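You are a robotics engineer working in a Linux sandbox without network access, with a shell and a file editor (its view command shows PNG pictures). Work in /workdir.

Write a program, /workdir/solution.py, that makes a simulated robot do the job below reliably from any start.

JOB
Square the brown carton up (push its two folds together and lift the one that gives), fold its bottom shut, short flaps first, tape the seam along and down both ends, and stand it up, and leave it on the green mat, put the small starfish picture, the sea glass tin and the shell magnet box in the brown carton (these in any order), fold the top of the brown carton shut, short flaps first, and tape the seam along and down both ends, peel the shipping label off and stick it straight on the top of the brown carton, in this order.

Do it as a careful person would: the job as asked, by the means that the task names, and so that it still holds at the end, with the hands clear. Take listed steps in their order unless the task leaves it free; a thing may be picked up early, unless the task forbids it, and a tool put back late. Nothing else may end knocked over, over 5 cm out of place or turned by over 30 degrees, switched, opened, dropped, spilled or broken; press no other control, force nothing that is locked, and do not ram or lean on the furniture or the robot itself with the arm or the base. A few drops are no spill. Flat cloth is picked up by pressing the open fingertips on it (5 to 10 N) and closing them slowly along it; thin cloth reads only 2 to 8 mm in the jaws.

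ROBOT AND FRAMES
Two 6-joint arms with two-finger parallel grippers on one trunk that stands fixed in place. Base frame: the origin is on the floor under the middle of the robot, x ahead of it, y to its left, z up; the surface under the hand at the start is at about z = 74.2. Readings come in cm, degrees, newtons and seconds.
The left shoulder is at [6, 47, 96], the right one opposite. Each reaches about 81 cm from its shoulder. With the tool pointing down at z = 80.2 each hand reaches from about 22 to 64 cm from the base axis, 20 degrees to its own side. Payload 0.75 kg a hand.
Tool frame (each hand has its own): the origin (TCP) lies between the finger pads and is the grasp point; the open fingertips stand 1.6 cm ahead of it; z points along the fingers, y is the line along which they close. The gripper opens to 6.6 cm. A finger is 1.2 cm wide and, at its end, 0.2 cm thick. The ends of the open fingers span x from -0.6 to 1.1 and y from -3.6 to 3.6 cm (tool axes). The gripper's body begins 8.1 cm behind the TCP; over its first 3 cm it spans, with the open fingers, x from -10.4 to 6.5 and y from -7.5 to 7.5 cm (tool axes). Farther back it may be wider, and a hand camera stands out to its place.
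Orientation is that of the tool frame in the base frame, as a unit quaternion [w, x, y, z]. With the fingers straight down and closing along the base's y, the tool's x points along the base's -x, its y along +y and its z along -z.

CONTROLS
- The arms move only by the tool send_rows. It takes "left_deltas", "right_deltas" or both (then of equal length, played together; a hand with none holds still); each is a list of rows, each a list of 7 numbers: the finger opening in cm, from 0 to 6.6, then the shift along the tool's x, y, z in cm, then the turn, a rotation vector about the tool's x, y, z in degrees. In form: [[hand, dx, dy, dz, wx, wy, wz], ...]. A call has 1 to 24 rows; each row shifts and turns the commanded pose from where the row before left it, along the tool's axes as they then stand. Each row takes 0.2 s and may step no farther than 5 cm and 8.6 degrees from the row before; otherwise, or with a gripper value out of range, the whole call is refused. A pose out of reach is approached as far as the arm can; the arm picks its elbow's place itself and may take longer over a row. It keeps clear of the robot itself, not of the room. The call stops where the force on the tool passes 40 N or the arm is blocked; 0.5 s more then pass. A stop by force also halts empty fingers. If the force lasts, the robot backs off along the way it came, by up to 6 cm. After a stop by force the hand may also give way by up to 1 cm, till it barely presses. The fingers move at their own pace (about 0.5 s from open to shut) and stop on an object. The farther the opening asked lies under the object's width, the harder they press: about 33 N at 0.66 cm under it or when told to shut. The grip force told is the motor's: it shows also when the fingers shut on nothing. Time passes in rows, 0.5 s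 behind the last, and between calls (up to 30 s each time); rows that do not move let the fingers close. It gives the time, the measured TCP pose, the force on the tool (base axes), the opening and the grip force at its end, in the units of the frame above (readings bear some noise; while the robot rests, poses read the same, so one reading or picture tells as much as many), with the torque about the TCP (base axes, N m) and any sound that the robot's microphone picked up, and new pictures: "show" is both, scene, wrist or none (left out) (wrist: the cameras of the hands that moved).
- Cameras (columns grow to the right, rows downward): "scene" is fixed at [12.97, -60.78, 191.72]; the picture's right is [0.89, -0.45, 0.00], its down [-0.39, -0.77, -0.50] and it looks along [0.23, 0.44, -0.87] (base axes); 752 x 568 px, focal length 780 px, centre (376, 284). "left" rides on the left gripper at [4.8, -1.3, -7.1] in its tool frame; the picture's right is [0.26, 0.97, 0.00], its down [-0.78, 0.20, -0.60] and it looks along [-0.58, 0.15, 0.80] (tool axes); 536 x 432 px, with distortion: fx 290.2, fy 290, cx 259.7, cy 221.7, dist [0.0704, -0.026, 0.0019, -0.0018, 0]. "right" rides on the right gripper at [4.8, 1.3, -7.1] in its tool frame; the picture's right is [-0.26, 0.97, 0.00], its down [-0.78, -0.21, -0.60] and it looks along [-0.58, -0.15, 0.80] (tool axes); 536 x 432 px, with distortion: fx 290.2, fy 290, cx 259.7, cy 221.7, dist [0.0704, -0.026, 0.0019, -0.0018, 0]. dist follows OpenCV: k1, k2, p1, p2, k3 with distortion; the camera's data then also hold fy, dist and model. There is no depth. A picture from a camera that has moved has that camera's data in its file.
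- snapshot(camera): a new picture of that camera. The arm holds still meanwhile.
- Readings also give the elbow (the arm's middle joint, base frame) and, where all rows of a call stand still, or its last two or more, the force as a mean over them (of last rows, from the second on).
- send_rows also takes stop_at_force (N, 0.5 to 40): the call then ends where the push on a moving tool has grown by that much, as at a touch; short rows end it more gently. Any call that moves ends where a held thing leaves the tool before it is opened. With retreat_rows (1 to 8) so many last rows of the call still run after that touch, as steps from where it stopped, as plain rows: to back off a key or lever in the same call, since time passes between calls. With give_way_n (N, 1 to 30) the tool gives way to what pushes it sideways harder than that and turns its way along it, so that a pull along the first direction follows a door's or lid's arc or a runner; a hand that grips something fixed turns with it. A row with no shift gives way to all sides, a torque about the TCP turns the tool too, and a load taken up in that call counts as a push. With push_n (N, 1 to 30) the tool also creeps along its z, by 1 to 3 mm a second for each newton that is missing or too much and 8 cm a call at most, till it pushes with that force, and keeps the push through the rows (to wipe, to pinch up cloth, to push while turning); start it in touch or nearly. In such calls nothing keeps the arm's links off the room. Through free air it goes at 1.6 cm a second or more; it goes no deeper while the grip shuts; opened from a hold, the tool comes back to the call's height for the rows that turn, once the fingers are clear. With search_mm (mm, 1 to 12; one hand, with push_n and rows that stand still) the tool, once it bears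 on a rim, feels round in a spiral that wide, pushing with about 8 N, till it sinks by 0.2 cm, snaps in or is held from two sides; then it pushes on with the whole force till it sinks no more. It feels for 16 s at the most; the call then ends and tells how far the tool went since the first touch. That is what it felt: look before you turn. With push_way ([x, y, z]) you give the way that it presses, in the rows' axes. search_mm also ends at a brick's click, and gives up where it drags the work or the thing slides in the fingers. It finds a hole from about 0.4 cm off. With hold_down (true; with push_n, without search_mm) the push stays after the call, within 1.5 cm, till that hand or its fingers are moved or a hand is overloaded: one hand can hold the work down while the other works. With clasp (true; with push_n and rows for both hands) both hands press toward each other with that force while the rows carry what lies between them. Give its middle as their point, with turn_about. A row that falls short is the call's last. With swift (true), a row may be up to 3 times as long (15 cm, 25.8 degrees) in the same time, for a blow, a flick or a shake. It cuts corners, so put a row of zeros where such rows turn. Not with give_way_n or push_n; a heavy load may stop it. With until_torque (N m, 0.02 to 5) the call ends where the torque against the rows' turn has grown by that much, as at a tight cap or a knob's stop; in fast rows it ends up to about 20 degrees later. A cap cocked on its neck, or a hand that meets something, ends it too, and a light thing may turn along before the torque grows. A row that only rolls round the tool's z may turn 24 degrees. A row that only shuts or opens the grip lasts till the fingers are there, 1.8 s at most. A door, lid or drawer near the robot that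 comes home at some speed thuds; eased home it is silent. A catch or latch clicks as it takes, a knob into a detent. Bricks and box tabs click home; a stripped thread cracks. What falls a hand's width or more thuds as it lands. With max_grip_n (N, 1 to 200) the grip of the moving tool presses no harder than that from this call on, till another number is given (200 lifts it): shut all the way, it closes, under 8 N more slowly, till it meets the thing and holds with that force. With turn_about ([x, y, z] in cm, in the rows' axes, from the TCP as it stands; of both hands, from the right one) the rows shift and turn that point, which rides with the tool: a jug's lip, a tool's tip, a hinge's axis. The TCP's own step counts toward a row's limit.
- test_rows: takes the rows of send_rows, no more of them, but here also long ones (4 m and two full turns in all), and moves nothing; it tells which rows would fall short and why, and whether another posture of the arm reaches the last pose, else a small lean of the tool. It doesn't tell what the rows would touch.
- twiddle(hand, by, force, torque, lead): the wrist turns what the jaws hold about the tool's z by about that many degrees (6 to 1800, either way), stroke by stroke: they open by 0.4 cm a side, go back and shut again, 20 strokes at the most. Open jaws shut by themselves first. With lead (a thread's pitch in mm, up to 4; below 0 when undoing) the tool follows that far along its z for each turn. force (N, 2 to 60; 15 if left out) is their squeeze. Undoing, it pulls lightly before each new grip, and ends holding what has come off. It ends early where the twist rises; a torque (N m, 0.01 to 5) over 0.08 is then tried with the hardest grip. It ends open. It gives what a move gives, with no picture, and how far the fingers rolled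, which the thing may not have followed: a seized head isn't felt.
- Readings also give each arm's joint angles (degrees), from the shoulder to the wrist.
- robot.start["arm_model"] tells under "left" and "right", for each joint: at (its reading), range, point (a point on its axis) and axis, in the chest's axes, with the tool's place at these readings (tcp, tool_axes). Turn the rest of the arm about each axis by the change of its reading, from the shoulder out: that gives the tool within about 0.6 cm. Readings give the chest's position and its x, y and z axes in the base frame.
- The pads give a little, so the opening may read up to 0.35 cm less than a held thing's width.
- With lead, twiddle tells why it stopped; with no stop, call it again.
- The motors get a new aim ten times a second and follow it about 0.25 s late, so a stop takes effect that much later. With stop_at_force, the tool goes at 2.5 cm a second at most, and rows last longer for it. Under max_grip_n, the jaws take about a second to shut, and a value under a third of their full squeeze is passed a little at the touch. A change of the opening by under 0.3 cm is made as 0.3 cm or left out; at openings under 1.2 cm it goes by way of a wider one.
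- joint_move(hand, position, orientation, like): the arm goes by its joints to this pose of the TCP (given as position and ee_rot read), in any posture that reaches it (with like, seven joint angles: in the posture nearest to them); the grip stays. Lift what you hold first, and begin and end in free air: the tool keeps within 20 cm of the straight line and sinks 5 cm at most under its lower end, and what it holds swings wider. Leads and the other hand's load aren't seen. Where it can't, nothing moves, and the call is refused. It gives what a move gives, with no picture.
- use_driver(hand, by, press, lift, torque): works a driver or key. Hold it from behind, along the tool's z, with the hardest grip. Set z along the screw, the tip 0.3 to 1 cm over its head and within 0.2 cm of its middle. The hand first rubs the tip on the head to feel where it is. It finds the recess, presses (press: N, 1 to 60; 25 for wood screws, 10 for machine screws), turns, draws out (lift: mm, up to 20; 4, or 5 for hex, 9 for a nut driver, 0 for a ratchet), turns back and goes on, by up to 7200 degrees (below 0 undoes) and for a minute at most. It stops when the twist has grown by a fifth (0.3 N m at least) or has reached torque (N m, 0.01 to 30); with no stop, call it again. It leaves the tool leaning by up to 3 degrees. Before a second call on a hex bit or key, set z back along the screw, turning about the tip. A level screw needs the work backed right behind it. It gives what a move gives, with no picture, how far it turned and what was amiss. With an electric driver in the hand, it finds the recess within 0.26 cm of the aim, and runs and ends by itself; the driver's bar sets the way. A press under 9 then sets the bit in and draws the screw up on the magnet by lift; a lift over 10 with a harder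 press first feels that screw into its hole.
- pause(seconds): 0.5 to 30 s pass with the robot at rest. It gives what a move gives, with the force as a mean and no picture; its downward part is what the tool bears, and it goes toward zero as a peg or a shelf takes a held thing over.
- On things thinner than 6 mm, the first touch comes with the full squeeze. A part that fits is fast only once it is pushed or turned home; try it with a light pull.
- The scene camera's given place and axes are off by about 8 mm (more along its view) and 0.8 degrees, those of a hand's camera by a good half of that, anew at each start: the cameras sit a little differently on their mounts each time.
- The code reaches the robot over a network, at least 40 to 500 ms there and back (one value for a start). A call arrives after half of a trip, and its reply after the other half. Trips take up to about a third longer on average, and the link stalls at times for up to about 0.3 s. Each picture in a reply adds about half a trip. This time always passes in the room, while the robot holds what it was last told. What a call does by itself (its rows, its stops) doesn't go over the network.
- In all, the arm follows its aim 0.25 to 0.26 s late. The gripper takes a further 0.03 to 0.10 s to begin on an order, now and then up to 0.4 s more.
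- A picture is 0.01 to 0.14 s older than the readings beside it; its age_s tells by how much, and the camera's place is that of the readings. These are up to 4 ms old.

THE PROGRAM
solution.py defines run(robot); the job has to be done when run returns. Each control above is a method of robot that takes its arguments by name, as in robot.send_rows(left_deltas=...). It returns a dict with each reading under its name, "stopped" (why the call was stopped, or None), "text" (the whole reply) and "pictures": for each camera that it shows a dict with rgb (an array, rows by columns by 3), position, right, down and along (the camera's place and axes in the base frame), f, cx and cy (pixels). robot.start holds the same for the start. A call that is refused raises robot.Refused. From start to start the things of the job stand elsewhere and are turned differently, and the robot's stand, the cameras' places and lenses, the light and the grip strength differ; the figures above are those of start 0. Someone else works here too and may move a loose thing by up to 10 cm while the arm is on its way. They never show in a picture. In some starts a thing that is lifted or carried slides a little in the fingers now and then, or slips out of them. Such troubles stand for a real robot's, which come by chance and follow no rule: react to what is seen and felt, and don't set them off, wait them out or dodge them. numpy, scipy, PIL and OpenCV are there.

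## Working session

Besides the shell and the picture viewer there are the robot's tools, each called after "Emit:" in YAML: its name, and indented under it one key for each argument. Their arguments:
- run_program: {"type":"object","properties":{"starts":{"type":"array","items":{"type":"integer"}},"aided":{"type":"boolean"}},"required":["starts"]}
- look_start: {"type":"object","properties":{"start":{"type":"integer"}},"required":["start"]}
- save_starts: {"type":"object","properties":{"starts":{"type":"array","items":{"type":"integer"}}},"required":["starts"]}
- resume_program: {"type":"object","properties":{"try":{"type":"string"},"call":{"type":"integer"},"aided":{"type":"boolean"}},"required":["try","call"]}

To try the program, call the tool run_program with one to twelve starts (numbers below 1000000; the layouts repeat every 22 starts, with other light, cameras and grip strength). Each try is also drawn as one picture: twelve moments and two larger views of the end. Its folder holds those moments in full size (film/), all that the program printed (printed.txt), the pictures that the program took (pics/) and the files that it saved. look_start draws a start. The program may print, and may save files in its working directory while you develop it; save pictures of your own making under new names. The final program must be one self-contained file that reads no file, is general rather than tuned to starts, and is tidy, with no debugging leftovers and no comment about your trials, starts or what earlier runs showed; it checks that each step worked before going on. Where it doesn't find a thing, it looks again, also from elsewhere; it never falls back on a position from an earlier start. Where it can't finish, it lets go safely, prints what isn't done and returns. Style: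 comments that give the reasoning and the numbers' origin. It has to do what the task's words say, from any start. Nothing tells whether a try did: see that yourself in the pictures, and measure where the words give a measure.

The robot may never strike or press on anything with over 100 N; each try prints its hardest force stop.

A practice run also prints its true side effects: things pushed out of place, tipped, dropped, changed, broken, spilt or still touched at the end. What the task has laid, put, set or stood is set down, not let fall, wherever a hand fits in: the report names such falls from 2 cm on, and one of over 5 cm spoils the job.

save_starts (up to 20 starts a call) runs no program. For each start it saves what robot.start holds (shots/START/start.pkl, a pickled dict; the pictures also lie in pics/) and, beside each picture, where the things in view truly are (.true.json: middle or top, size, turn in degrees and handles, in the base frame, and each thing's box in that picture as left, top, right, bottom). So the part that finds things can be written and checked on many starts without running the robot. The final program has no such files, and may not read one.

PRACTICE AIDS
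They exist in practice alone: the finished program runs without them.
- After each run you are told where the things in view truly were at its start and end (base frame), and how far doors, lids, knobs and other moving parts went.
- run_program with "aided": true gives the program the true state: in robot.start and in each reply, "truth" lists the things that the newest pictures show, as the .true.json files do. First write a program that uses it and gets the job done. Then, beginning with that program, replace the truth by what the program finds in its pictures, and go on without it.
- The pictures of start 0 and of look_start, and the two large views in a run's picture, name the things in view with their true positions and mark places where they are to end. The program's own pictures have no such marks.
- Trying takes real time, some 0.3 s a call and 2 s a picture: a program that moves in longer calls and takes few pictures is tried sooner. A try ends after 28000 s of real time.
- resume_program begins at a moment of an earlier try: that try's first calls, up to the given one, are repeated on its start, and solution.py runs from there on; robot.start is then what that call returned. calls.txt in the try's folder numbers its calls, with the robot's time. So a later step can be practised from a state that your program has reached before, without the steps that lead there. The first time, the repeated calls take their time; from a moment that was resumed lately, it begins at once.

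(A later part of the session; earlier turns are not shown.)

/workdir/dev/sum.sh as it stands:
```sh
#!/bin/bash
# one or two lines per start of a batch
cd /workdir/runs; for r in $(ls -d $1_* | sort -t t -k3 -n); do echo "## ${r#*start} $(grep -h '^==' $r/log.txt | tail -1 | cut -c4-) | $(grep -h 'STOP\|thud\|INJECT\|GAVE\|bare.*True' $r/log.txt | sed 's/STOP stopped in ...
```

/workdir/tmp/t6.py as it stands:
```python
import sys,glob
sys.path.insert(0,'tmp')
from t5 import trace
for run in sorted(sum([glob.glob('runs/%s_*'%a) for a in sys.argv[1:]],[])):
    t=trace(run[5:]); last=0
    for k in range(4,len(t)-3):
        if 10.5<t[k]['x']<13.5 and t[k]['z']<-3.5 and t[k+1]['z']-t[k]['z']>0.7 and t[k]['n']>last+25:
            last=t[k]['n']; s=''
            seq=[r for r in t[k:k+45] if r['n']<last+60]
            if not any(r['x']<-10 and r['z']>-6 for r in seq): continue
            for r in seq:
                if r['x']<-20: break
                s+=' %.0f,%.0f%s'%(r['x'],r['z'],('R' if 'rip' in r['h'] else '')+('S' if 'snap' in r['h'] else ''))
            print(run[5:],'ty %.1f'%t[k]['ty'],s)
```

```bash
cd /workdir && cat src/i_turn.py src/j_load.py
```

```text
# ----------------------------------------------------------------------------
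# Turning the carton over and opening it wide.
# ----------------------------------------------------------------------------
class Turning(Closing):
    def loading_place(self):
        """Between the arms, wholly on the mat, and within the left hand's reach from end to end."""
        return self.carton.but(x=max(38, self.mat[0, 3] - 6), y=2, turn=-85)

    def clasp_pose(self, carton, arm, roll, lift, out=0.0, pitch=10):
        """Both open fingertips on an end wall, in line with the centre of weight, with the carton rolled so far.

        Tipped by more than 12 degrees they would skid on the card.  The hands are set off sideways against
        each other: whichever tips touch first, three of them will.
        """
        weight = 1.6  # from the walls' middle toward the top flaps
        height = carton.frame[2, 3] + (weight if carton.stance == "on bottom" else -weight)
        frame = level_pose(carton.x, carton.y, carton.turn, height + lift) @ pose(R=rot(X, roll))
        spot = arm.side * vec(-HALF_LONG - CARD - out, 1.65, 0)
        return frame @ tip_at(spot, pointing(arm.side * X, 90 - pitch * cos(roll), Z))

    def clasp_way(self, carton, arm, roll):
        """Down beside an end wall and on to it."""
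        return [self.clasp_pose(carton, arm, roll, *at) for at in ((12, 2.5, 30), (1, 2), (0, 0))]

    def clasp_place(self, wanted, roll):
        """A place on the mat, near the one wanted, where the hands can come down so low."""
        def room(carton):
            return min(arm.room(self.clasp_way(carton, arm, roll), self.things()) for arm in self.arms)

        places = [wanted.changed((x, y, turn, 0)) for x in (0, -2, 2) for y in (0, -2, -4, -6) for turn in (0, 10, -10)]
        places.sort(key=lambda c: 2 * abs(c.x - wanted.x) + abs(c.y - wanted.y) + abs(c.turn - wanted.turn) / 4)
        return max(places, key=lambda carton: min(room(carton), 0.5))

    def turning_paths(self, carton, goal):
        def path(arm, sense):
            # 7 cm up, the flaps swing clear of the mat and the hands of what lies beside it.
            way = vec(goal.x - carton.x, goal.y - carton.y, goal.turn - carton.turn, 0)
            rolling = [self.clasp_pose(carton.changed(way * roll / 180), arm, sense * roll, 7) for roll in range(0, 181, 15)]
            return self.clasp_way(carton, arm, 0) + rolling + [self.clasp_pose(goal, arm, 180, 1.5)] + self.clasp_way(goal, arm, 180)[::-1]

        options = [{arm: path(arm, sense) for arm in self.arms} for sense in (1, -1)]
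        return max(options, key=lambda paths: min(arm.posture(path)[1] for arm, path in paths.items()))

    def turn_over(self):
        def run(part, step, turn=5, **options):
            self.go({arm: path[part] for arm, path in paths.items()}, step, turn, **options)

        if self.carton.stance == "on bottom":
            return
        self.slide_carton(self.clasp_place(self.loading_place().but(y=-2), 0))
        goal = self.clasp_place(self.loading_place().but(stance="on bottom", flaps=(0, 0, 0, 0)), 180)
        paths = self.reach_for_carton(lambda carton: self.turning_paths(carton, goal), 6.6)
        run(1, 1.5)
        self.settle(*self.arms)
        run(2, 0.5)
        self.press(self.from_both_sides((14, 0, 0)))
        for part in (np.s_[3:6], np.s_[6:13], np.s_[13:-3]):
            run(part, 1.2)
            if norm(place(self.left.read, TIP) - place(self.right.read, TIP)) < 2 * HALF_LONG - 2:
                raise Slipped("the carton slipped from between the hands")
        run(-3, 0.4)
        run(-2, 0.5, push=self.from_both_sides((0, 0, 0)))
        run(-1, 2)
        self.carton = goal
        self.park(*self.arms)
        self.find_carton(flaps=(3, 3, 3, 3))

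    def spread_long_flaps(self):
        """The hand's cameras need the room.  Both at once and by their middles, or the carton would slide or spin."""
        def pose_for(carton, arm, angle, gap=0.0):
            return self.bending_pose(carton, arm.side * vec(-1, HALF_SHORT, 0), -arm.side * X, arm.side * Y, angle, gap, 36)

        if max(self.carton.flaps[2:]) < -30:
            return
        self.pinch_and_bend(pose_for, Y, self.loading_place())
        self.crease(pose_for, Y, 96)
        self.carton = self.carton.but(flaps=(0, 0, -52, -52))
        self.park(*self.arms)
        self.find_carton(flaps=(0.1, 0.1, 15, 15))
        if max(self.carton.flaps[2:]) > -30:
            raise Trouble("the long flaps do not stay spread")


# ----------------------------------------------------------------------------
# Putting the three things in: side by side, across the carton.
# ----------------------------------------------------------------------------
# Place along the carton, and the hand's lean toward the middle that keeps its body off the short flap.
SLOTS = {PICTURE: (6.6, 20), MAGNETS: (-6.6, -20), TIN: (0, 0)}
PITCH = 6  # toward the camera's side, which leaves both cameras the same room over the long flaps


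class Loading(Turning):
    item = None  # what the left hand holds: its kind, where it lay and the way down to there
    covered = 0  # see floor_covered()

    def picking_path(self, kind, M):
        """Over a thing and down round its long sides, as upright as its neighbours allow."""
        def path(turn, pitch, lean):
            R = rot(X, lean) @ pointing(-X, PITCH + pitch, X)
            grip = M @ level_pose(0, 0, turn) @ tip_at(Z * (TABLE + 2 * kind.boxes[0][1][2] - 2.1), R)
            return [grip @ pose((3, 0, -11)), grip @ pose(-4 * Z), grip]

        slants = sorted(((pitch, lean) for pitch in range(-40, 31, 10) for lean in (0, 10, -10)), key=norm)
        paths = [path(turn, *slant) for slant in slants for turn in range(0, 360, 30 if kind is TIN else 180)]
        return self.left.roomiest(paths, self.things(but=kind) + self.carton.boxes(), 1)

    def pick_up(self, kind):
        """Returns the thing's corners in the tool frame."""
        left, (body, half) = self.left, kind.boxes[0]
        for trust in (False, False, True, True):
            path = self.reach_for(left, kind, lambda M: self.picking_path(kind, M), 6.6)
            self.go({left: path[1]}, 1.5)
            self.settle(left, within=0.15)
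            if (trust or self.is_still_there(left, kind)) and self.creep(left, path[2]):
                break
            self.go({left: path[1::-1]}, 1.5)
        else:
            raise Trouble("the fingers do not get round the %s" % kind.name)
        self.settle(left, within=0.15)
        self.set_grip(0, left, max_grip_n=22)
        corners = block(inv(left.read) @ self.places[kind] @ body, half)
        self.item = kind, self.places.pop(kind), path
        left.carry(2 * half[1] - 0.9, np.column_stack([corners, np.ones(len(corners))]))
        self.nudge(left, 2 * Z, 0.7)
        self.nudge(left, 6 * Z, 1.5)
        return corners

    def slot_path(self, carton, kind, corners):
        """From above the flaps down to where the thing's lowest corner is just over the floor."""
        along, lean = SLOTS[kind]
        floor = MAT + CARD * (2 if along else 1) + 0.25  # the short flaps do not reach to the middle

        def path(side, back):
            R = rot(Z, carton.turn) @ rot(Y, -lean) @ pointing(-side * Y, PITCH, side * Y)
            spots = corners @ R.T
            at = place(carton.frame, (along, 0, 0)) - spots.mean(0)
            down = pose((at[0], at[1], floor - spots[:, 2].min()), R)
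            above = tip_at(place(carton.rim, (0, 0, FLAP + 4.5)), rot(carton.frame[:3, 1], lean - back) @ R)
            return [above] + [down @ pose(-up * Z) for up in (7, 2.5, 0)]

        paths = [path(side, back) for back in (10, 20, 30) for side in (-1, 1)]
        return max(paths, key=lambda path: min(self.left.room(path[:-1], []), 2))

    def put_in(self, kind):
        left = self.left
        corners = self.pick_up(kind)
        path = self.reach_for_carton(lambda carton: {left: self.slot_path(carton, kind, corners)}, 0)[left]
        self.go({left: path[1:3]}, 1.2)
        self.settle(left)
        self.creep(left, path[3])
        self.let_item_go()
        self.go({left: path[2::-1]}, 1.2)

    def let_item_go(self, least=0.0):
        self.item = None
        self.left.carry()
        self.set_grip(np.clip(self.left.width + 1, least, 6.6), self.left)

    def put_item_back(self):
        (kind, home, path), left = self.item, self.left
        self.approach({left: path}, 0)
        self.go({left: path[1]}, 1.5)
        self.creep(left, path[2])
        self.let_item_go()
        self.places[kind] = home
        self.go({left: path[1::-1]}, 1.5)

    def floor_covered(self):
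        """The area in cm2 that things cover of the carton's floor: they are paler and less brown than it."""
        view = self.look_from(self.left, self.carton.frame[:3, 3], 33)
        if view is None:
            raise Trouble("there is no looking into the carton")
        spots = place(self.carton.frame, slab(np.arange(-10.5, 10.6, 0.25), np.arange(-6.5, 6.6, 0.25), -1.7))[None]
        brown, shade, clear = (view.sample(image, spots) for image in (view.redness - view.blueness, view.shade, view.clear))
        floor = brown > np.percentile(brown, 75) - 0.2
        return (~floor * (shade > np.percentile(shade[floor], 25)) * clear).sum() / 16

    def load(self):
        left = self.left
        for kind in ITEMS:
            for _ in range(6):
                if kind not in self.places:
                    break
                try:
                    self.put_in(kind)
                except Slipped:
                    self.let_item_go(5.5)
                    self.go({left: left.aim @ pose(-5 * Z)})
                fallen, covered = pose((*left.read[:2, 3], 0)), self.floor_covered()
                if covered > self.covered + 10:  # the tin, which is the smallest, covers 25
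                    self.covered = covered
                else:
                    self.places[kind] = fallen
                    self.survey(left, [kind])
            else:
                raise Trouble("the %s could not be put in" % kind.name)
        self.park(left)
```

```bash
cd /workdir && cat src/k_label.py src/l_job.py src/z_run.py; cat dev/harness.py dev/y1.py
```

```text
# ----------------------------------------------------------------------------
# The label.  A point of its way is (x, z, slope): where the pinched spot is, from
# the middle of the flat label, and how steeply the label runs down from there.
# ----------------------------------------------------------------------------
PINCH = (-4, 0.1, 15)
# The 9.7 cm beyond the pinch do not stretch, and droop by 14 degrees: both ways keep them just taut.
PEELING = ((-3.8, 1, 25), (-3, 2.5, 30), (-2, 4, 30), (-0.5, 6, 30), (1, 8, 30), (1.5, 12, 25))
LAYING = ((-1.9, 9, 25), (-1.9, 5.9, 25), (-2.8, 4.3, 25), (-3.5, 2.7, 25), (-3.9, 1.3, 23), (-4.1, 0.6, 22))
LEAVING = ((-4.1, 1.3, 22), (-8, 1.6, 22), (-11, 5, 22))
# One finger above the label and one under it, from straight ahead or aslant, with the camera on either side.
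HOLDS = [tip_at(0 * Z, rot(Z, turn) @ axes(X, x=side * Y)) for turn in (0, -15, 15, -30, 30, -45, 45) for side in (1, -1)]


def label_way(frame, points, hold):
    return [frame @ pose((x, 0, z), rot(Y, slope)) @ hold for x, z, slope in points]


def feeder_is_bare(view, feeder):
    """Whether the place of the label's far end is as dark as the feeder beyond it; the label is paler by 0.5."""
    under, beyond = (view.sample(view.shade * view.clear, place(feeder, slab(xs, range(-3, 4), LABEL.level))[None])
                     for xs in ((3, 4, 5), (6.5, 7)))
    return np.percentile(under, 90) < np.percentile(beyond, 90) + 0.25


class Labelling(Loading):
    hold = None  # the left tool's pose on the label while it has it

    def peeling_path(self, M, hold):
        path = label_way(shifted(M, LABEL.level * Z), ((-6, 9, 55), (-9, 1.5, 15), (-7.2, 0.8, 15), PINCH) + PEELING, hold)
        # The first pose has the whole label in the camera's view, beyond the fingers.
        return [path[0] @ pose(place(inv(path[0]) @ M, (1, 0, LABEL.level)) - (-2, 0, 11))] + path[1:]

    def label_room(self, M, carton, hold):
        """Room in cm for peeling and laying."""
        left, boxes = self.left, self.things(but=LABEL)
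        ways = ((self.peeling_path(M, hold), boxes + carton.boxes()), (label_way(carton.top, LAYING + LEAVING, hold), boxes))
        return min(2, *(left.room(path, boxes) for path, boxes in ways))

    def labelling_place(self):
        """Wholly on the mat, and out of the way of the hand that fetches the label."""
        best = None
        for y, turn in ((0, -60), (0, -75), (-6, -60), (-6, -75), (0, -90), (-6, -90)):
            carton = self.carton.but(x=self.mat[0, 3] - 1, y=self.mat[1, 3] + y, turn=turn)
            room = max(self.label_room(self.places[LABEL], carton, hold) for hold in HOLDS)
            if best is None or room > best[0]:
                best = room, carton
            if room == 2:
                break
        return best[1]

    def peel_label(self):
        left = self.left

        def choose(M):
            return self.peeling_path(M, max(HOLDS, key=lambda hold: self.label_room(M, self.carton, hold)))

        self.slide_carton(self.labelling_place())
        self.park(self.right, left)
        for _ in range(3):
            path = self.reach_for(left, LABEL, choose, 6.6)
            feeder, left.grip = self.places[LABEL], 3
            self.go({left: path[1:3]}, 1.2)
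            self.settle(left)
            self.go({left: path[3]}, 0.6)
            self.settle(left)
            self.set_grip(0, left, max_grip_n=200)
            self.go({left: path[4:]}, 0.4)
            if feeder_is_bare(self.look(left), feeder):
                self.hold = inv(label_way(shifted(feeder, LABEL.level * Z), [PINCH], np.eye(4))[0]) @ path[3]
                return left.carry(balls=[(0, 0, 5, 5), (0, 0, 9, 5)])
        raise Trouble("the label could not be peeled off")

    def rubbing_pose(self, arm, x, y, z):
        """Closed fingertips on the carton's top, with the hands leaning apart."""
        toward, camera = (rot(Z, -15) @ X, -Z) if arm is self.left else (rot(Z, -50) @ -X, -Z)
        return self.carton.top @ tip_at(vec(x, y, z), pointing(toward, 40, camera))

    def lay_label(self):
        (left, right), hold = self.arms, self.hold
        if hold is None:
            return
        self.reach_for_carton(lambda carton: {left: label_way(carton.top, LAYING + LEAVING, hold)}, 0)
        self.hold = None
        left.carry()
        self.settle(left)
        self.go({left: label_way(self.carton.top, LAYING[1:], hold)}, 0.4)

        # The glue also holds the lower finger, so the right hand presses the far half on before that is drawn out.
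        path = [self.rubbing_pose(right, x, 0, z) for x, z in ((6, 7), (4.5, 2), (4.5, 0), (1, 0))]
        self.approach({right: path}, 0)
        self.go({right: path[1]}, 1)
        self.settle(right)
        self.go({right: path[2]}, 0.5, push={right: -3 * Z})
        self.go({right: path[3]}, 0.5, push={right: self.carton.top[:3, :3] @ vec(-3, 0, -3)})
        left.grip = 1.5
        self.go({left: label_way(self.carton.top, LEAVING, hold)}, 0.35)
        self.let_up(right)
        self.go({right: self.rubbing_pose(right, 3, 0, 3)}, 1)

    def smooth_label(self):
        """Outward with both hands at once, so that the carton stays in its place."""
        left, right = self.arms
        self.approach({arm: [self.rubbing_pose(arm, -arm.side * x, 0, z) for x, z in ((5, 6), (5, 0), (0, 0))]
                       for arm in (right, left)}, 0)
        for middle, y in ((-1.7, 0), (0, 2.6), (1.7, -2.6)):
            def both(out, z, shift=middle):
                return {arm: self.rubbing_pose(arm, shift - arm.side * out, y, z) for arm in self.arms}

            self.go(both(2.2, 1.5), 1)
            self.settle(left, right)
            self.go(both(2.2, 0), 0.5, push=self.from_both_sides((0, 0, -2.5)))
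            self.go(both(5.4, 0, 0), 0.4, push=self.from_both_sides((-3, 0, -2.5)))
            self.let_up(left, right)
            self.go(both(5.4, 2, 0), 1)
        self.go(both(7, 7, 0))
        self.park(right, left)
        self.find_carton()
        self.check_label()

    def check_label(self):
        top = self.carton.top
        stuck = Kind("label", top[2, 3], [(slab((-5.7, 5.7), (-3.8, 3.8), 0), [1])], maps=["paper"])
        (*_, turn), score = self.look().search(stuck, top[:2, 3], 2.5, self.carton.turn + np.arange(-20, 21), 0.2)
        if score < 0.5 or abs(turn - self.carton.turn) > 10:
            raise Trouble("the label is not straight on the carton's top")


# ----------------------------------------------------------------------------
# The job.
# ----------------------------------------------------------------------------
class Job(Labelling):
    def get_ready(self):
        for arm in self.arms:
            self.anchor(arm)
        self.find_mat()
        self.calibrate(5)

    def find_things(self):
        for arm, kinds in ((self.left, ITEMS + (LABEL,)), (self.right, (GUN,))):
            self.survey(arm, kinds)
            self.park(arm)

    def clear_up(self):
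        self.bring_gun_home()
        self.park(self.right, self.left)

    def steps(self):
        return [("find the mat and the carton", self.get_ready),
                ("find the tape gun, the label and the three things", self.find_things),
                ("square the carton up", self.square_up),
                ("stand it with its bottom up", self.stand_on_top_flaps),
                ("calibrate on the part of the mat that it has freed", lambda: self.calibrate(9)),
                ("fold and tape its bottom", self.close_end),
                ("stand it up on the mat", self.turn_over),
                ("spread its long flaps", self.spread_long_flaps),
                ("put the three things in", self.load),
                ("fold and tape its top", self.close_end),
                ("peel the label off", self.peel_label),
                ("stick the label on", self.lay_label),
                ("smooth the label down", self.smooth_label),
                ("leave the tape gun in its place", self.clear_up)]

    def draw_back(self, arm):
        """Out of touch: back along the fingers, or with the gun up and away from the carton, as far as the range allows."""
        away = unit((arm.aim[:3, 3] - self.carton.frame[:3, 3]) * (1, 1, 0)) if self.carton else 0 * Z
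        ways = [Z + away / 2, Z] if arm.weight else [-arm.aim[:3, 2], Z - arm.aim[:3, 2], Z]
        for far in (7, 4):
            for way in ways:
                path = [arm.aim, shifted(arm.aim, far * unit(way))]
                if arm.leads_into(path):
                    return self.go({arm: path[1]}, 1)

    def back_off(self):
        """After a mishap: end all pushes, put down what is held and take the hands out of the way."""
        left, right = self.arms
        right.push = 0 * Z
        if right.weight and left.push.any():  # the tape would drag the carton, so that is held till the tape is cut
            with contextlib.suppress(Trouble):
                self.anchor(right)
                self.press({left: left.push})
                self.draw_back(right)
                self.draw_back(right)
        for arm in self.arms:
            arm.push = 0 * Z
            self.anchor(arm)
        for arm in self.arms:
            if not len(arm.load):
                arm.carry()
                self.set_grip(max(arm.grip, 2), arm)
            if np.abs(arm.q - PARK).max() > 5:
                self.draw_back(arm)
        if right.weight:
            self.put_gun_back()
        if self.item:
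            self.put_item_back()
        self.park(right, left)

    def take_stock(self):
        """Find the carton again, with its flaps wherever the step that was broken off has left them."""
        if self.carton is None:
            return
        if self.carton.stance == "lying":
            self.find_carton(self.carton, self.carton.squared(4), self.carton.squared(SPRUNG), skew=20)
            return
        sprung = [self.carton.but(flaps=(85, 85, 45, 45))] if min(self.carton.flaps[:2]) > 80 else []
        self.find_carton(self.carton, *sprung, skew=5, flaps=(0.1, 0.1, 20, 20))

    def attempt(self, name, step):
        """Do a step, with two more tries from a clean state.  False if it stays undone."""
        for tries in range(4):
            try:
                if tries:
                    self.back_off()
                    if tries == 3:
                        break
                    self.take_stock()
                step()
                return True
            except Exception as trouble:  # whatever it is, the hands must not be left pressing or holding
                print("Trouble on the way to %s: %s." % (name, trouble))
        return False


def run(robot):
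    job = Job(robot)
    steps = job.steps()
    while steps and job.attempt(*steps[0]):
        del steps[0]
    print("Not done: %s." % "; ".join(name for name, _ in steps) if steps else "The parcel is packed, taped and labelled.")
# ======================= DEV HARNESS =======================
import pickle, time, traceback, glob
np.set_printoptions(precision=1, suppress=True, linewidth=200)
import builtins
def log(*a):
    with open('log.txt','a') as f: builtins.print(*a,file=f)
def print(*a):
    import sys
    builtins.print(*a)
    if sys.exc_info()[1]: log('TROUBLE',' '.join(x.name for x in traceback.extract_tb(sys.exc_info()[2]) if x.name not in('g','h','attempt')),type(sys.exc_info()[1]).__name__,str(sys.exc_info()[1])[:150])
class Spy:
    def __init__(s,robot,n=0):
        s._r=robot; s.start=robot.start; s.Refused=robot.Refused; s.n=n; s.tr={}; s.job=None; s.rd=np.eye(4); s.quiet=False; s.last=None; s.seen(robot.start)
    def seen(s,o):
        s.fresh={t['name'].replace('brown carton ',''):dict(t) for t in o.get('truth',[])}
        j=s.job
        if j and j.sightings and 'green mat' in s.tr and j.mat is not None and hasattr(j,'calibrated'):
            T=j.mat@inv(level_pose(*s.tr['green mat']['top'][:2],0))
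            for n,t in s.fresh.items():
                if n!='green mat':
                    for k in('centre','top','handles'):
                        if k in t and np.size(t[k]) and not isinstance(t[k][0],dict): t[k]=np.round(place(T,t[k]),1).tolist()
                    if 'yaw' in t: t['yaw']+=heading(T[:,0])
        s.tr.update(s.fresh)
    def line(s):
        m='    T '+' '.join(''.join(w[0] for w in n.split()[:2])+':%.0f'%t['now'] for n,t in sorted(s.fresh.items()) if 'now' in t and abs(t['now'])>1.5 and n not in('right wall','back wall'))
        c=s.fresh.get('brown carton')
        if c: m+=' C%s y%.0f t%.0f'%(c['centre'],c['yaw'],c['tilt'])
        g=s.fresh.get('blue tape gun'); j=s.job
        if g and j and j.right.weight and g.get('handles'):
            G=inv(j.gun_grip@inv(s.rd)); h=g['handles'][0]; h=h['at'] if isinstance(h,dict) else h
            a,b=place(inv(G),vec(*g['centre']))-(0,0,76.9),place(inv(G),vec(*h))-(0,0,76.9); d=a-b
            m+=' G[%.1f %.1f %.1f] tw%.0f,%.0f'%(*a,heading(d)-heading((9.38,1.66)),heading((d[0],d[2])))
        if m!=s.last: log(m)
        s.last=m
    def __getattr__(s,name):
        def call(**kw):
            if name=='send_rows' and SHOW and not s.quiet and 'show' not in kw: kw['show']=SHOW
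            o=getattr(s._r,name)(**kw); s.n+=1; s.seen(o)
            for l in o['text'].split('\n'):
                if l and not l.startswith(('left_','right_','chest','time','left joints','right joints','taken','stopped','stops so far')): log(s.n,'!!',l[:200])
            if o.get('stopped'): log(s.n,'STOP',o['stopped'][:130])
            if name=='send_rows' and not s.quiet:
                out=''
                for a in s.job.arms:
                    if a.name+'_deltas' in kw:
                        r=a.fk(np.delete(o[a.name+'_joint angles'],2)+a.zero); p=place(r,a.point); s.rd=r if a.name=='right' else s.rd
                        out+=' %s%s e%s F%s g%.2f'%(a.name[0],np.round(p,1),np.round(p-place(a.aim,a.point),1),np.round(o[a.name+'_wrist_force']).astype(int),o[a.name+'_gripper_width'])
                log(s.n,out)
                if s.fresh: s.line()
            return o
        return call
SHOW=None
KINDS={k.name:k for k in list(globals().values()) if isinstance(k,Kind)}
def flat(v):
    if isinstance(v,Kind): return '__kind:'+v.name
    if isinstance(v,dict): return {flat(k):flat(x) for k,x in v.items()}
    if isinstance(v,(list,tuple,set)): return type(v)(flat(x) for x in v)
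    if hasattr(v,'__dict__') and type(v).__name__ in globals(): return {'__cls':type(v).__name__,'__id':id(v),**flat(v.__dict__)}
    return v
def unflat(v,seen):
    if isinstance(v,str) and v.startswith('__kind:'): return KINDS[v[7:]]
    if isinstance(v,dict) and '__cls' in v:
        if v['__id'] not in seen:
            o=seen[v['__id']]=object.__new__(globals()[v['__cls']]); o.__dict__.update({k:unflat(x,seen) for k,x in v.items() if not k.startswith('__')})
        return seen[v['__id']]
    if isinstance(v,dict): return {unflat(k,seen):unflat(x,seen) for k,x in v.items()}
    if isinstance(v,(list,tuple,set)): return type(v)(unflat(x,seen) for x in v)
    return v
def key(o): return 'ck_%s.pkl'%'_'.join('%.1f'%x for x in (*o['left_position'],*o['right_position']))
def state(j): return flat({k:v for k,v in j.__dict__.items() if k not in('robot','reply')})
def ckpt(j,name):
    pickle.dump((j.robot.n,j.reply['time_s'],name,j.robot.tr,state(j)),open('ck_%d.pkl'%j.robot.n,'wb')); log('==',name,'call',j.robot.n,'t %.0f'%j.reply['time_s'])
def begin(robot,cls,ck=None):
    spy=Spy(robot)
    if 'scene' not in spy.start.get('pictures',{}): spy.start={**spy.start,'pictures':pickle.load(open('/workdir/shots/0/start.pkl','rb'))['pictures']}
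    j=cls(spy); spy.job=j; j.at=None
    if ck:
        best=None
        for f in glob.glob('/workdir/runs/%s/ck_%d.pkl'%ck if isinstance(ck,tuple) else '/workdir/runs/%s_*/ck_*.pkl'%ck):
            c=pickle.load(open(f,'rb')); d=c[4]; e=np.abs(d['left']['motors']-j.left.motors).sum()+np.abs(d['right']['motors']-j.right.motors).sum()+abs(c[1]-robot.start['time_s'])
            if best is None or e<best[0]: best=e,f,c
        spy.n,_,name,t,d=best[2]; spy.tr={**t,**spy.tr}; j.__dict__.update(unflat(d,{})); j.at=name; j.scene_as_told=d.get('scene_as_told',j.scene); log('resumed',best[1],name,'%.1f'%best[0])
        for a in j.arms: a.__dict__.update({**Arm(a.name).__dict__,**a.__dict__})
    return j
def snap(j,c='scene'): j.robot.snapshot(camera=c); j.robot.line()
def hush(f):
    def g(s,*a,**k):
        q=s.robot.quiet; s.robot.quiet=True
        try: return f(s,*a,**k)
        finally: s.robot.quiet=q
    return g
for _n in ('travel','settle'): setattr(Mover,_n,hush(getattr(Mover,_n)))
def after(cls,name,g):
    f=getattr(cls,name)
    def h(s,*a,**k):
        t=time.process_time()
        try: r=f(s,*a,**k)
        except Trouble as e: log('  ',name,'raised',e); raise
        g(s,r,time.process_time()-t,*a,**k); return r
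    setattr(cls,name,h)
def true_carton(j):
    t=j.robot.tr; c=t.get('brown carton'); i=t.get('inside')
    if not i: return ''
    s=t['left wall']['now'] if 'left wall' in t else 0
    if j.carton.stance=='lying':
        p=vec(*c['centre'])+rot(Z,c['yaw'])@X*7.5*cos(s) if 'brown carton' in j.robot.fresh else vec(*i['top'])+rot(Z,i['yaw'])@vec(7.5*cos(s),4.24,0)
    else: p=vec(*c['centre'])+rot(Z,c['yaw']+(s if j.carton.stance=='on flaps' else -s))@X*7.6
    k=j.carton; return 'err [%.1f %.1f] turn %.1f skew %.0f'%(k.x-p[0],k.y-p[1],wrap(k.turn-(c or i)['yaw'],180),k.skew-s)+('' if 'brown carton' in j.robot.fresh else ' (stale)')
def show_carton(j,*a,**k):
    c=j.carton; log('   carton [%.1f %.1f] turn %.1f skew %.0f'%(c.x,c.y,c.turn,c.skew),np.round(c.flaps),true_carton(j),'agree %.2f'%MATCH[-1][0],'misfit %.0f'%MATCH[-1][1],'cpu %.1f'%a[1]); j.robot.line()
MATCH=[]
after(View,'match',lambda s,r,t,*a,**k: MATCH.append((r[1],s.misfit)))
after(Sight,'find_carton',show_carton); after(Sight,'find_mat',show_carton)
def _cal(j,r,t,*a):
    j.calibrated=1
    m=j.robot.tr.get('green mat'); log('   calib',[sum(s[0] is a for s in j.sightings) for a in j.arms],'mat',j.mat[:2,3]-(m['top'][:2] if m else 0),'%.1f'%heading(j.mat[:,0]),j.left.zero,j.right.zero); show_carton(j,r,t)
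after(Sight,'calibrate',_cal)
TRUE={'starfish picture':'small starfish picture','tape gun':'blue tape gun'}
def _spot(j,r,t,view,kind,*a):
    M,view.score=r
    T=j.robot.tr.get(TRUE.get(kind.name,kind.name))
    if view.score<0.35: log('   spot',kind.name,'none %.2f'%view.score)
    else: log('   spot',kind.name,'%.2f'%view.score,M[:2,3],'%.0f'%heading(M[:,0]),*(['err',M[:2,3]-T['centre'][:2],'%.0f'%wrap(heading(M[:,0])-T['yaw']-90*(kind is LABEL))] if T else []))
after(Sight,'spot',_spot)
def _look(j,v,t,arm=None):
    with open('looks.pkl','ab') as f: pickle.dump((j.robot.n,arm.name if arm else 'scene',v.pose,np.packbits(v.clear>0),flat({k:x for k,x in j.__dict__.items() if k in('mat','carton','places','held')}),[(a.read,a.width,a.q_read) for a in j.arms],j.robot.fresh),f)
after(Sight,'look',_look)
def _gun(j,r,t,*a):
    log('   in hand',r[0],'agree %.2f'%r[1]); j.robot.rd=j.right.read; j.robot.last=None; j.robot.line()
after(Closing,'fit_gun',_gun)
after(Closing,'hold_gun',lambda j,r,t,s: log('   swivel %.1f'%s))
def _bare(v,f,g=feeder_is_bare):
    r=g(v,f); log('   feeder bare',r); return r
feeder_is_bare=_bare
after(Sight,'is_still_there',lambda j,r,t,arm,kind: log('   still there',kind.name,r))
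def _search(v,r,t,kind,*a):
    if kind.name=='label': log('   label on top',r[0],'%.2f'%r[1])
after(View,'search',_search)
after(Loading,'floor_covered',lambda j,r,t: log('   covered %.0f'%r))
after(Closing,'end_is_bare',lambda j,r,t,arm: log('   bare',arm.name,r))
after(Job,'back_off',lambda j,r,t: log('   backed off',j.robot.n))
def _tape(s,f=Closing.tape_up): log('== tape%s call'%('2'*(s.carton.stance=='on bottom')),s.robot.n,'t %.0f'%s.reply['time_s']); return f(s)
Closing.tape_up=_tape
def steps(j,todo,until=None):
    names=[n for n,_ in todo]
    try:
        for n,f in todo[names.index(j.at) if j.at else 0:]:
            ckpt(j,n)
            if n==until: break
            if not j.attempt(n,f): log('GAVE UP',n); break
        else: ckpt(j,'end')
    except Exception: log(''.join(traceback.format_exc().splitlines(True)[-7:]))
def which(robot):
    for n in range(20):
        s=pickle.load(open('/workdir/shots/%d/start.pkl'%n,'rb'))
        if norm(np.subtract(s['left_position']+s['right_position'],robot.start['left_position']+robot.start['right_position']))<0.3 and np.abs(s['pictures']['scene']['position']-np.array(robot.start['pictures']['scene']['position'])).max()<0.02: return n
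def once(cls,name,g,count=1,when=lambda *a:True):
    f=getattr(cls,name); left=[count]
    def h(s,*a,**k):
        r=f(s,*a,**k)
        if left[0] and when(s,*a): left[0]-=1; log('INJECT after',name); g(s,*a)
        return r
    setattr(cls,name,h)
def drop(j,arm,w): j.set_grip(w,arm); j.set_grip(0,arm)
def fail(j,*a): raise Trouble('injected')
def run(robot):
    n=which(robot) if not CK else None
    j=begin(robot,Job,CK); j.exp=getattr(j,'exp',EXP.get(n,'')); log('start',n,j.exp)
    if 'G' in j.exp: once(Closing,'take_gun',lambda j:drop(j,j.right,3.2),1); once(Closing,'take_gun',lambda j:drop(j,j.right,2.6),1,lambda j:j.carton.stance=='on bottom')
    if 'I' in j.exp:
        for k in ITEMS: once(Loading,'pick_up',lambda j,k:drop(j,j.left,6),1,lambda j,a,k=k:a is k)
    if 'J' in j.exp:
        f=Closing.crease; Closing.crease=lambda s,p,w,m:f(s,p,w,128 if m>140 and s.carton.stance=='on flaps' and max(s.carton.flaps[:2])<30 else m)
    if 'F' in j.exp:
        once(Closing,'pinch_and_bend',fail); once(Closing,'gun_sits_well',fail); once(Loading,'pick_up',fail)
        once(Mover,'feel',fail,1,lambda j,arm,way,r:j.carton.stance=='on bottom' and way@j.carton.rim[:3,0]>0)
    names='start survey square stand calib fold turn spread load fold2 peel lay smooth clear'.split()
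    steps(j,[(n,f) for n,(_,f) in zip(names,j.steps())],UNTIL)
EXP={}
CK=None; UNTIL=None; INSPECT=False
```

```bash
cd /workdir && dev/sum.sh 079; python3 tmp/t6.py 079; python3 tmp/t5.py 079
```

```text
## 25 end call 828 t 1776 |    feeder bare True;
## 26 end call 846 t 1648 |    feeder bare True;
## 29 tape2 call 847 t 1639 | 486  thud;486  22 (right: LEFT;GAVE UP fold2;
close_end _tape tape_up bring_gun_home approach travel Trouble the path is out of the right arm's range
close_end _tape tape_up take_gun bring_gun_home approach travel Trouble the path is out of the right arm's range
close_end _tape tape_up take_gun bring_gun_home approach travel Trouble the path is out of the right arm's range
close_end _tape tape_up take_gun bring_gun_home approach travel Trouble the path is out of the right arm's range
## 30 tape call 927 t 1627 |    bare left True;GAVE UP fold;
close_end Trouble the tape does not reach down both ends
close_end _tape tape_up Trouble the tape could not be got to stick
close_end _tape tape_up put_gun_back release_handle go Trouble the path is out of the right arm's range
## 31 square call 113 t 245 | 514  4 (left: the force on the tool passed its limit at 40 N;GAVE UP square;
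square_up Trouble the carton did not square up
square_up Trouble the carton did not square up
square_up press play Trouble the arm was stopped: stopped in row 4 (left hand): the force on the tool passed its limit at 40 N (the readings are from after the stop); the commande
## 32 end call 833 t 1704 |    feeder bare True;
## 37 tape call 593 t 1061 | GAVE UP fold;
close_end _tape tape_up Trouble the tape could not be got to stick
close_end _tape tape_up Trouble the tape could not be got to stick
close_end fold_shut fold_long_flaps reach_for_carton approach travel Trouble the path is out of the right arm's range
## 40 end call 799 t 1719 |    feeder bare True;
## 53 peel call 756 t 1456 | GAVE UP peel;
peel_label reach_for survey Trouble the shipping label was not found
peel_label reach_for approach travel Trouble the path is out of the left arm's range
peel_label reach_for approach travel Trouble the path is out of the left arm's range
## 55 tape call 529 t 1088 |    bare left True;619  6 (right: the arm was blocked;620  4 (right: the arm was blocked;621  3 (right: the arm was blocked;629  8 (right: the arm was blocked;630  5 (right: the arm was blocked;631  7 (right: the arm was blocked;636  6 (right: the arm was blocked;637  5 (right: the arm was blocked;63
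close_end Trouble the tape does not reach down both ends
close_end _tape tape_up tape_seam approach travel trace play Shortfall the arm was stopped: stopped in row 3 (right hand): the arm was blocked; the commanded pose is now the measured one
back_off put_gun_back approach travel trace play Shortfall the arm was stopped: stopped in row 7 (right hand): the arm was blocked; the commanded pose is now the measured one
back_off put_gun_back approach travel trace play Shortfall the arm was stopped: stopped in row 5 (right hand): the arm was blocked; the commanded pose is now the measured one
## 56 end call 838 t 1848 |    feeder bare True;
## 57 start call 0 t 0 | GAVE UP start;
get_ready find_mat Trouble the mat with the flat carton was not found
get_ready find_mat Trouble the mat with the flat carton was not found
get_ready find_mat Trouble the mat with the flat carton was not found
079_start25 ty 0.1  12,-5 12,-3R 12,-3 12,-0R 12,0 13,3 10,3 10,3 10,1R 4,1R 4,1 -1,1R -1,1 -0,1R -6,1R -6,1 -10,1R -12,0 -13,-1R -14,-1 -13,-1 -13,-1 -13,-1 -12,-1 -12,-1 -12,-1 -12,-1 -12,-1 -13,-1 -12,-1 -12,-1 -13,-2 -13,-1 -12,-1 -12,-5R -13,-5 -18,-5
079_start25 ty -0.8  12,-5R 12,-3RS 12,-3 12,-0R 12,0 13,3 10,3 10,3 10,2R 4,1R 4,1 -1,1R -1,1 -1,81 -6,81R -6,81 -10,81R -12,80 -13,79R -14,78 -13,78 -13,78 -13,78 -13,78 -13,78 -12,74RS -14,74 -19,74
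079_start26 ty -0.5  13,-5R 12,-3R 12,-3 12,0R 12,1 13,3 11,3 10,3 10,1R 4,1R 4,1 -1,1R -1,1 -1,88 -6,88R -6,88 -10,88R -12,87 -13,86R -14,86 -13,85 -13,85 -12,86 -12,82R -14,81 -19,81
079_start26 ty -0.5  12,-5R 12,-3R 12,-3 12,0R 12,1 13,3 10,3 10,3 10,1R 4,1R 4,1 -1,1 -0,1 -6,1R -6,1 -10,1R -12,1 -13,-1R -14,-1 -13,-1 -13,-1 -13,-1 -12,-1 -12,-5R -14,-5RS -19,-5
079_start29 ty 0.2  12,-5R 12,-3 12,0R 12,1 13,3 10,3 10,3 10,1R 4,1R 4,1 -1,1R -0,1 0,1R -6,1R -5,1 -10,1R -12,1 -13,-0R -14,-1 -13,-1 -13,-1 -12,-1 -12,-1 -12,-1 -12,-5 -13,-5 -13,-2 -12,-1R -12,-5 -13,-6 -19,-5
079_start30 ty 0.3  12,-4R 12,-3 12,-3 12,1R 12,1 13,3 11,3 10,3 10,1 4,1R 4,1 -0,1R -0,1 -0,1 -6,1R -5,1 -9,1R -12,1 -13,-0R -14,-1 -13,-1 -13,-1 -12,-1 -12,-1 -12,-1 -12,-5 -13,-5 -13,-1 -12,-1 -11,-5 -13,-5 -13,-1 -12,-1 -11,-5 -13,-5 -13,-1 -11,-1 -13,-5 -19,-5
079_start30 ty 0.5  12,-5R 12,-3 12,0R 12,1 13,3 11,3 11,3 10,1R 4,1R 4,1 -1,1R -1,1 -0,87 -6,87R -6,87 -10,87R -12,87 -13,86 -14,86 -13,86 -13,86 -12,86 -12,86 -12,86 -12,86R -12,82 -13,81 -19,82
079_start32 ty -1.1  12,-5R 12,-3R 12,-3 12,0R 12,1 13,4 10,3 10,2R 6,2R 6,2 1,2R 0,2 0,88 -5,88 -5,89 0,89 1,88 -5,88 -5,89 0,90 0,88R -5,88R -9,88R -12,88R -13,87 -13,86R -13,85 -13,85 -13,85 -13,85 -13,86 -12,82R -14,81 -19,81
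079_start32 ty -0.9  12,-5R 12,-3R 12,-3 12,0R 12,1 13,3 11,3 10,3 10,1R 4,1R 4,1 -1,1R -1,1 -0,80 -6,80R -5,80 -9,80R -12,80 -13,79R -13,78 -13,78 -13,78 -13,78 -13,78 -13,78 -12,74RS -14,74 -19,74
079_start40 ty 0.2  12,-5 12,-3R 12,-3 12,0R 12,1 12,3 10,3 10,3 10,2R 3,2R 3,1 -1,1R -1,1 -1,1 -6,1R -6,1 -10,1R -12,1 -13,-0R -14,-1 -13,-1 -13,-1 -13,-1 -13,-1 -12,-5R -14,-5 -19,-5
079_start40 ty -0.5  12,-5R 12,-3RS 12,-0R 12,1 13,3 10,3 10,3 10,2R 4,2R 4,2 -1,1R -1,1 -1,81 -6,81R -6,80 -9,81R -12,80 -13,79R -14,78 -13,78 -13,78 -13,78 -12,79 -12,74RS -14,74 -19,74
079_start53 ty -0.5  12,-5 12,-3R 12,-3 12,1 13,3 10,3 10,3 10,2R 4,1R 4,1 -1,1R -1,1 -1,88 -6,88R -6,88 -10,88R -12,87 -13,86R -13,86 -13,85 -13,86 -13,86 -13,86 -13,82R -14,81 -19,81
079_start53 ty -1.1  12,-5RS 12,-3RS 12,0R 12,0 12,3 10,3 10,3 10,1R 4,1R 4,1 -1,1R -1,1 -0,80 -6,80R -6,80 -10,80R -12,80 -13,79R -14,78 -13,78 -13,78 -13,78 -13,78 -12,78 -12,74R -14,74 -19,74
079_start55 ty 0.0  12,-5 12,-3R 12,0R 12,1 13,3 10,3 10,1R 3,1R 4,1 -1,1R -1,1 -0,1 -6,1R -6,1 -10,1R -12,1 -12,-0R -14,-1 -13,-1 -13,-1 -13,-1 -12,-1 -12,-5 -13,-4 -13,-1 -12,-1 -12,-5 -14,-4 -14,-1 -12,-1 -12,-5 -14,-4 -13,-1 -12,-1 -12,-5 -14,-5 -19,-5
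079_start56 ty -0.3  12,-4R 12,-2R 12,-2 12,1R 12,1 13,4 10,4 10,4 10,1R 4,1 4,1 -1,1S -0,3 5,3 5,1 0,1R -0,1 0,1 -6,1 -5,2 0,2 1,1 -5,1 -5,2 0,3 1,1 -5,1R -5,1 -9,1R -12,1 -13,0 -14,-0 -13,-1 -12,-1 -12,-1 -12,-1 -12,-1R -12,-5R -13,-5 -19,-5
079_start56 ty -0.0  12,-5R 12,-3RS 12,-3 12,0R 12,0 13,3 11,2 11,3 10,1R 4,1R 4,1 -0,1R -0,1 0,80 -6,80R -6,80 -9,80R -12,80 -12,79R -13,78 -13,78 -13,78 -12,78 -12,78 -12,78 -12,74R -13,74 -19,74
079_start30 392 ty -3.5 (y 0.2 lag -0.1) res 12.0 et -0.6 ...
079_start30 869 ty -2.9 (y 0.3 lag 0.1) res 10.2 et -0.1 ...
079_start32 277 ty -1.1 (y 0.2 lag 0.0) res 9.2 et -1.3 RR.
079_start53 685 ty -0.9 (y -0.1 lag -0.1) res 2.6 et -0.2 RRR
079_start32 671 ty -0.8 (y -0.1 lag -0.1) res 2.2 et 0.4 RR.
079_start25 664 ty -0.7 (y -0.2 lag -0.4) res 1.4 et -0.4 RR.
079_start40 634 ty -0.4 (y 0.0 lag 0.0) res 0.6 et -0.2 RRR
079_start53 297 ty -0.4 (y 0.4 lag -0.1) res 2.2 et 0.6 .R.
079_start26 679 ty -0.4 (y 0.1 lag 0.1) res 1.2 et 0.2 RR.
079_start26 297 ty -0.3 (y 0.0 lag -0.1) res 1.4 et -1.0 RR.
079_start56 285 ty -0.3 (y 0.2 lag 0.2) res 2.0 et -1.4 RR.
079_start37 472 ty -0.2 (y 0.4 lag 0.1) res 1.0 et -0.9 ...
079_start37 707 ty -0.2 (y 0.4 lag -0.1) res 0.6 et 0.1 ...
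079_start37 538 ty -0.1 (y 0.2 lag -0.1) res 0.8 et -0.7 ...
079_start56 674 ty 0.0 (y -0.1 lag -0.2) res 0.4 et 0.5 RR.
079_start37 403 ty 0.1 (y 0.3 lag -0.1) res 0.2 et -0.7 ...
079_start37 902 ty 0.1 (y 0.3 lag -0.2) res 0.0 et 0.0 ...
079_start37 639 ty 0.1 (y 0.3 lag -0.3) res 0.0 et 0.2 ...
079_start30 798 ty 0.2 (y 0.2 lag 0.0) res 0.0 et -0.2 ...
079_start25 294 ty 0.2 (y 0.3 lag -0.2) res 0.4 et 0.6 .R.
079_start55 420 ty 0.3 (y 0.2 lag -0.0) res -0.4 et -0.7 .RR
079_start30 659 ty 0.3 (y 0.2 lag 0.0) res 0.0 et -0.1 R..
079_start40 275 ty 0.3 (y 0.1 lag 0.0) res -1.2 et -0.8 .R.
079_start29 277 ty 0.3 (y -0.1 lag -0.1) res -1.4 et -0.8 ...
079_start30 728 ty 0.4 (y 0.1 lag -0.1) res -0.2 et -0.2 R..
079_start37 838 ty 0.4 (y 0.4 lag -0.1) res -0.2 et 0.1 ...
079_start37 270 ty 0.4 (y 0.4 lag -0.1) res -0.4 et -0.9 ...
079_start30 974 ty 0.4 (y 0.2 lag -0.2) res -0.2 et -0.0 R.R
079_start29 435 ty 0.4 (y 0.3 lag -0.0) res -0.8 et 0.1 R.R
079_start29 356 ty 0.5 (y 0.2 lag -0.1) res -1.4 et -0.2 ...
079_start30 465 ty 0.6 (y 0.0 lag -0.2) res -1.2 et -1.3 R..
079_start30 326 ty 0.6 (y 0.2 lag -0.1) res -1.0 et -0.7 ...
079_start37 339 ty 0.6 (y 0.6 lag 0.1) res -0.4 et -0.6 ...
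079_start55 279 ty 0.8 (y 0.4 lag -0.1) res -2.0 et -0.5 ...
```

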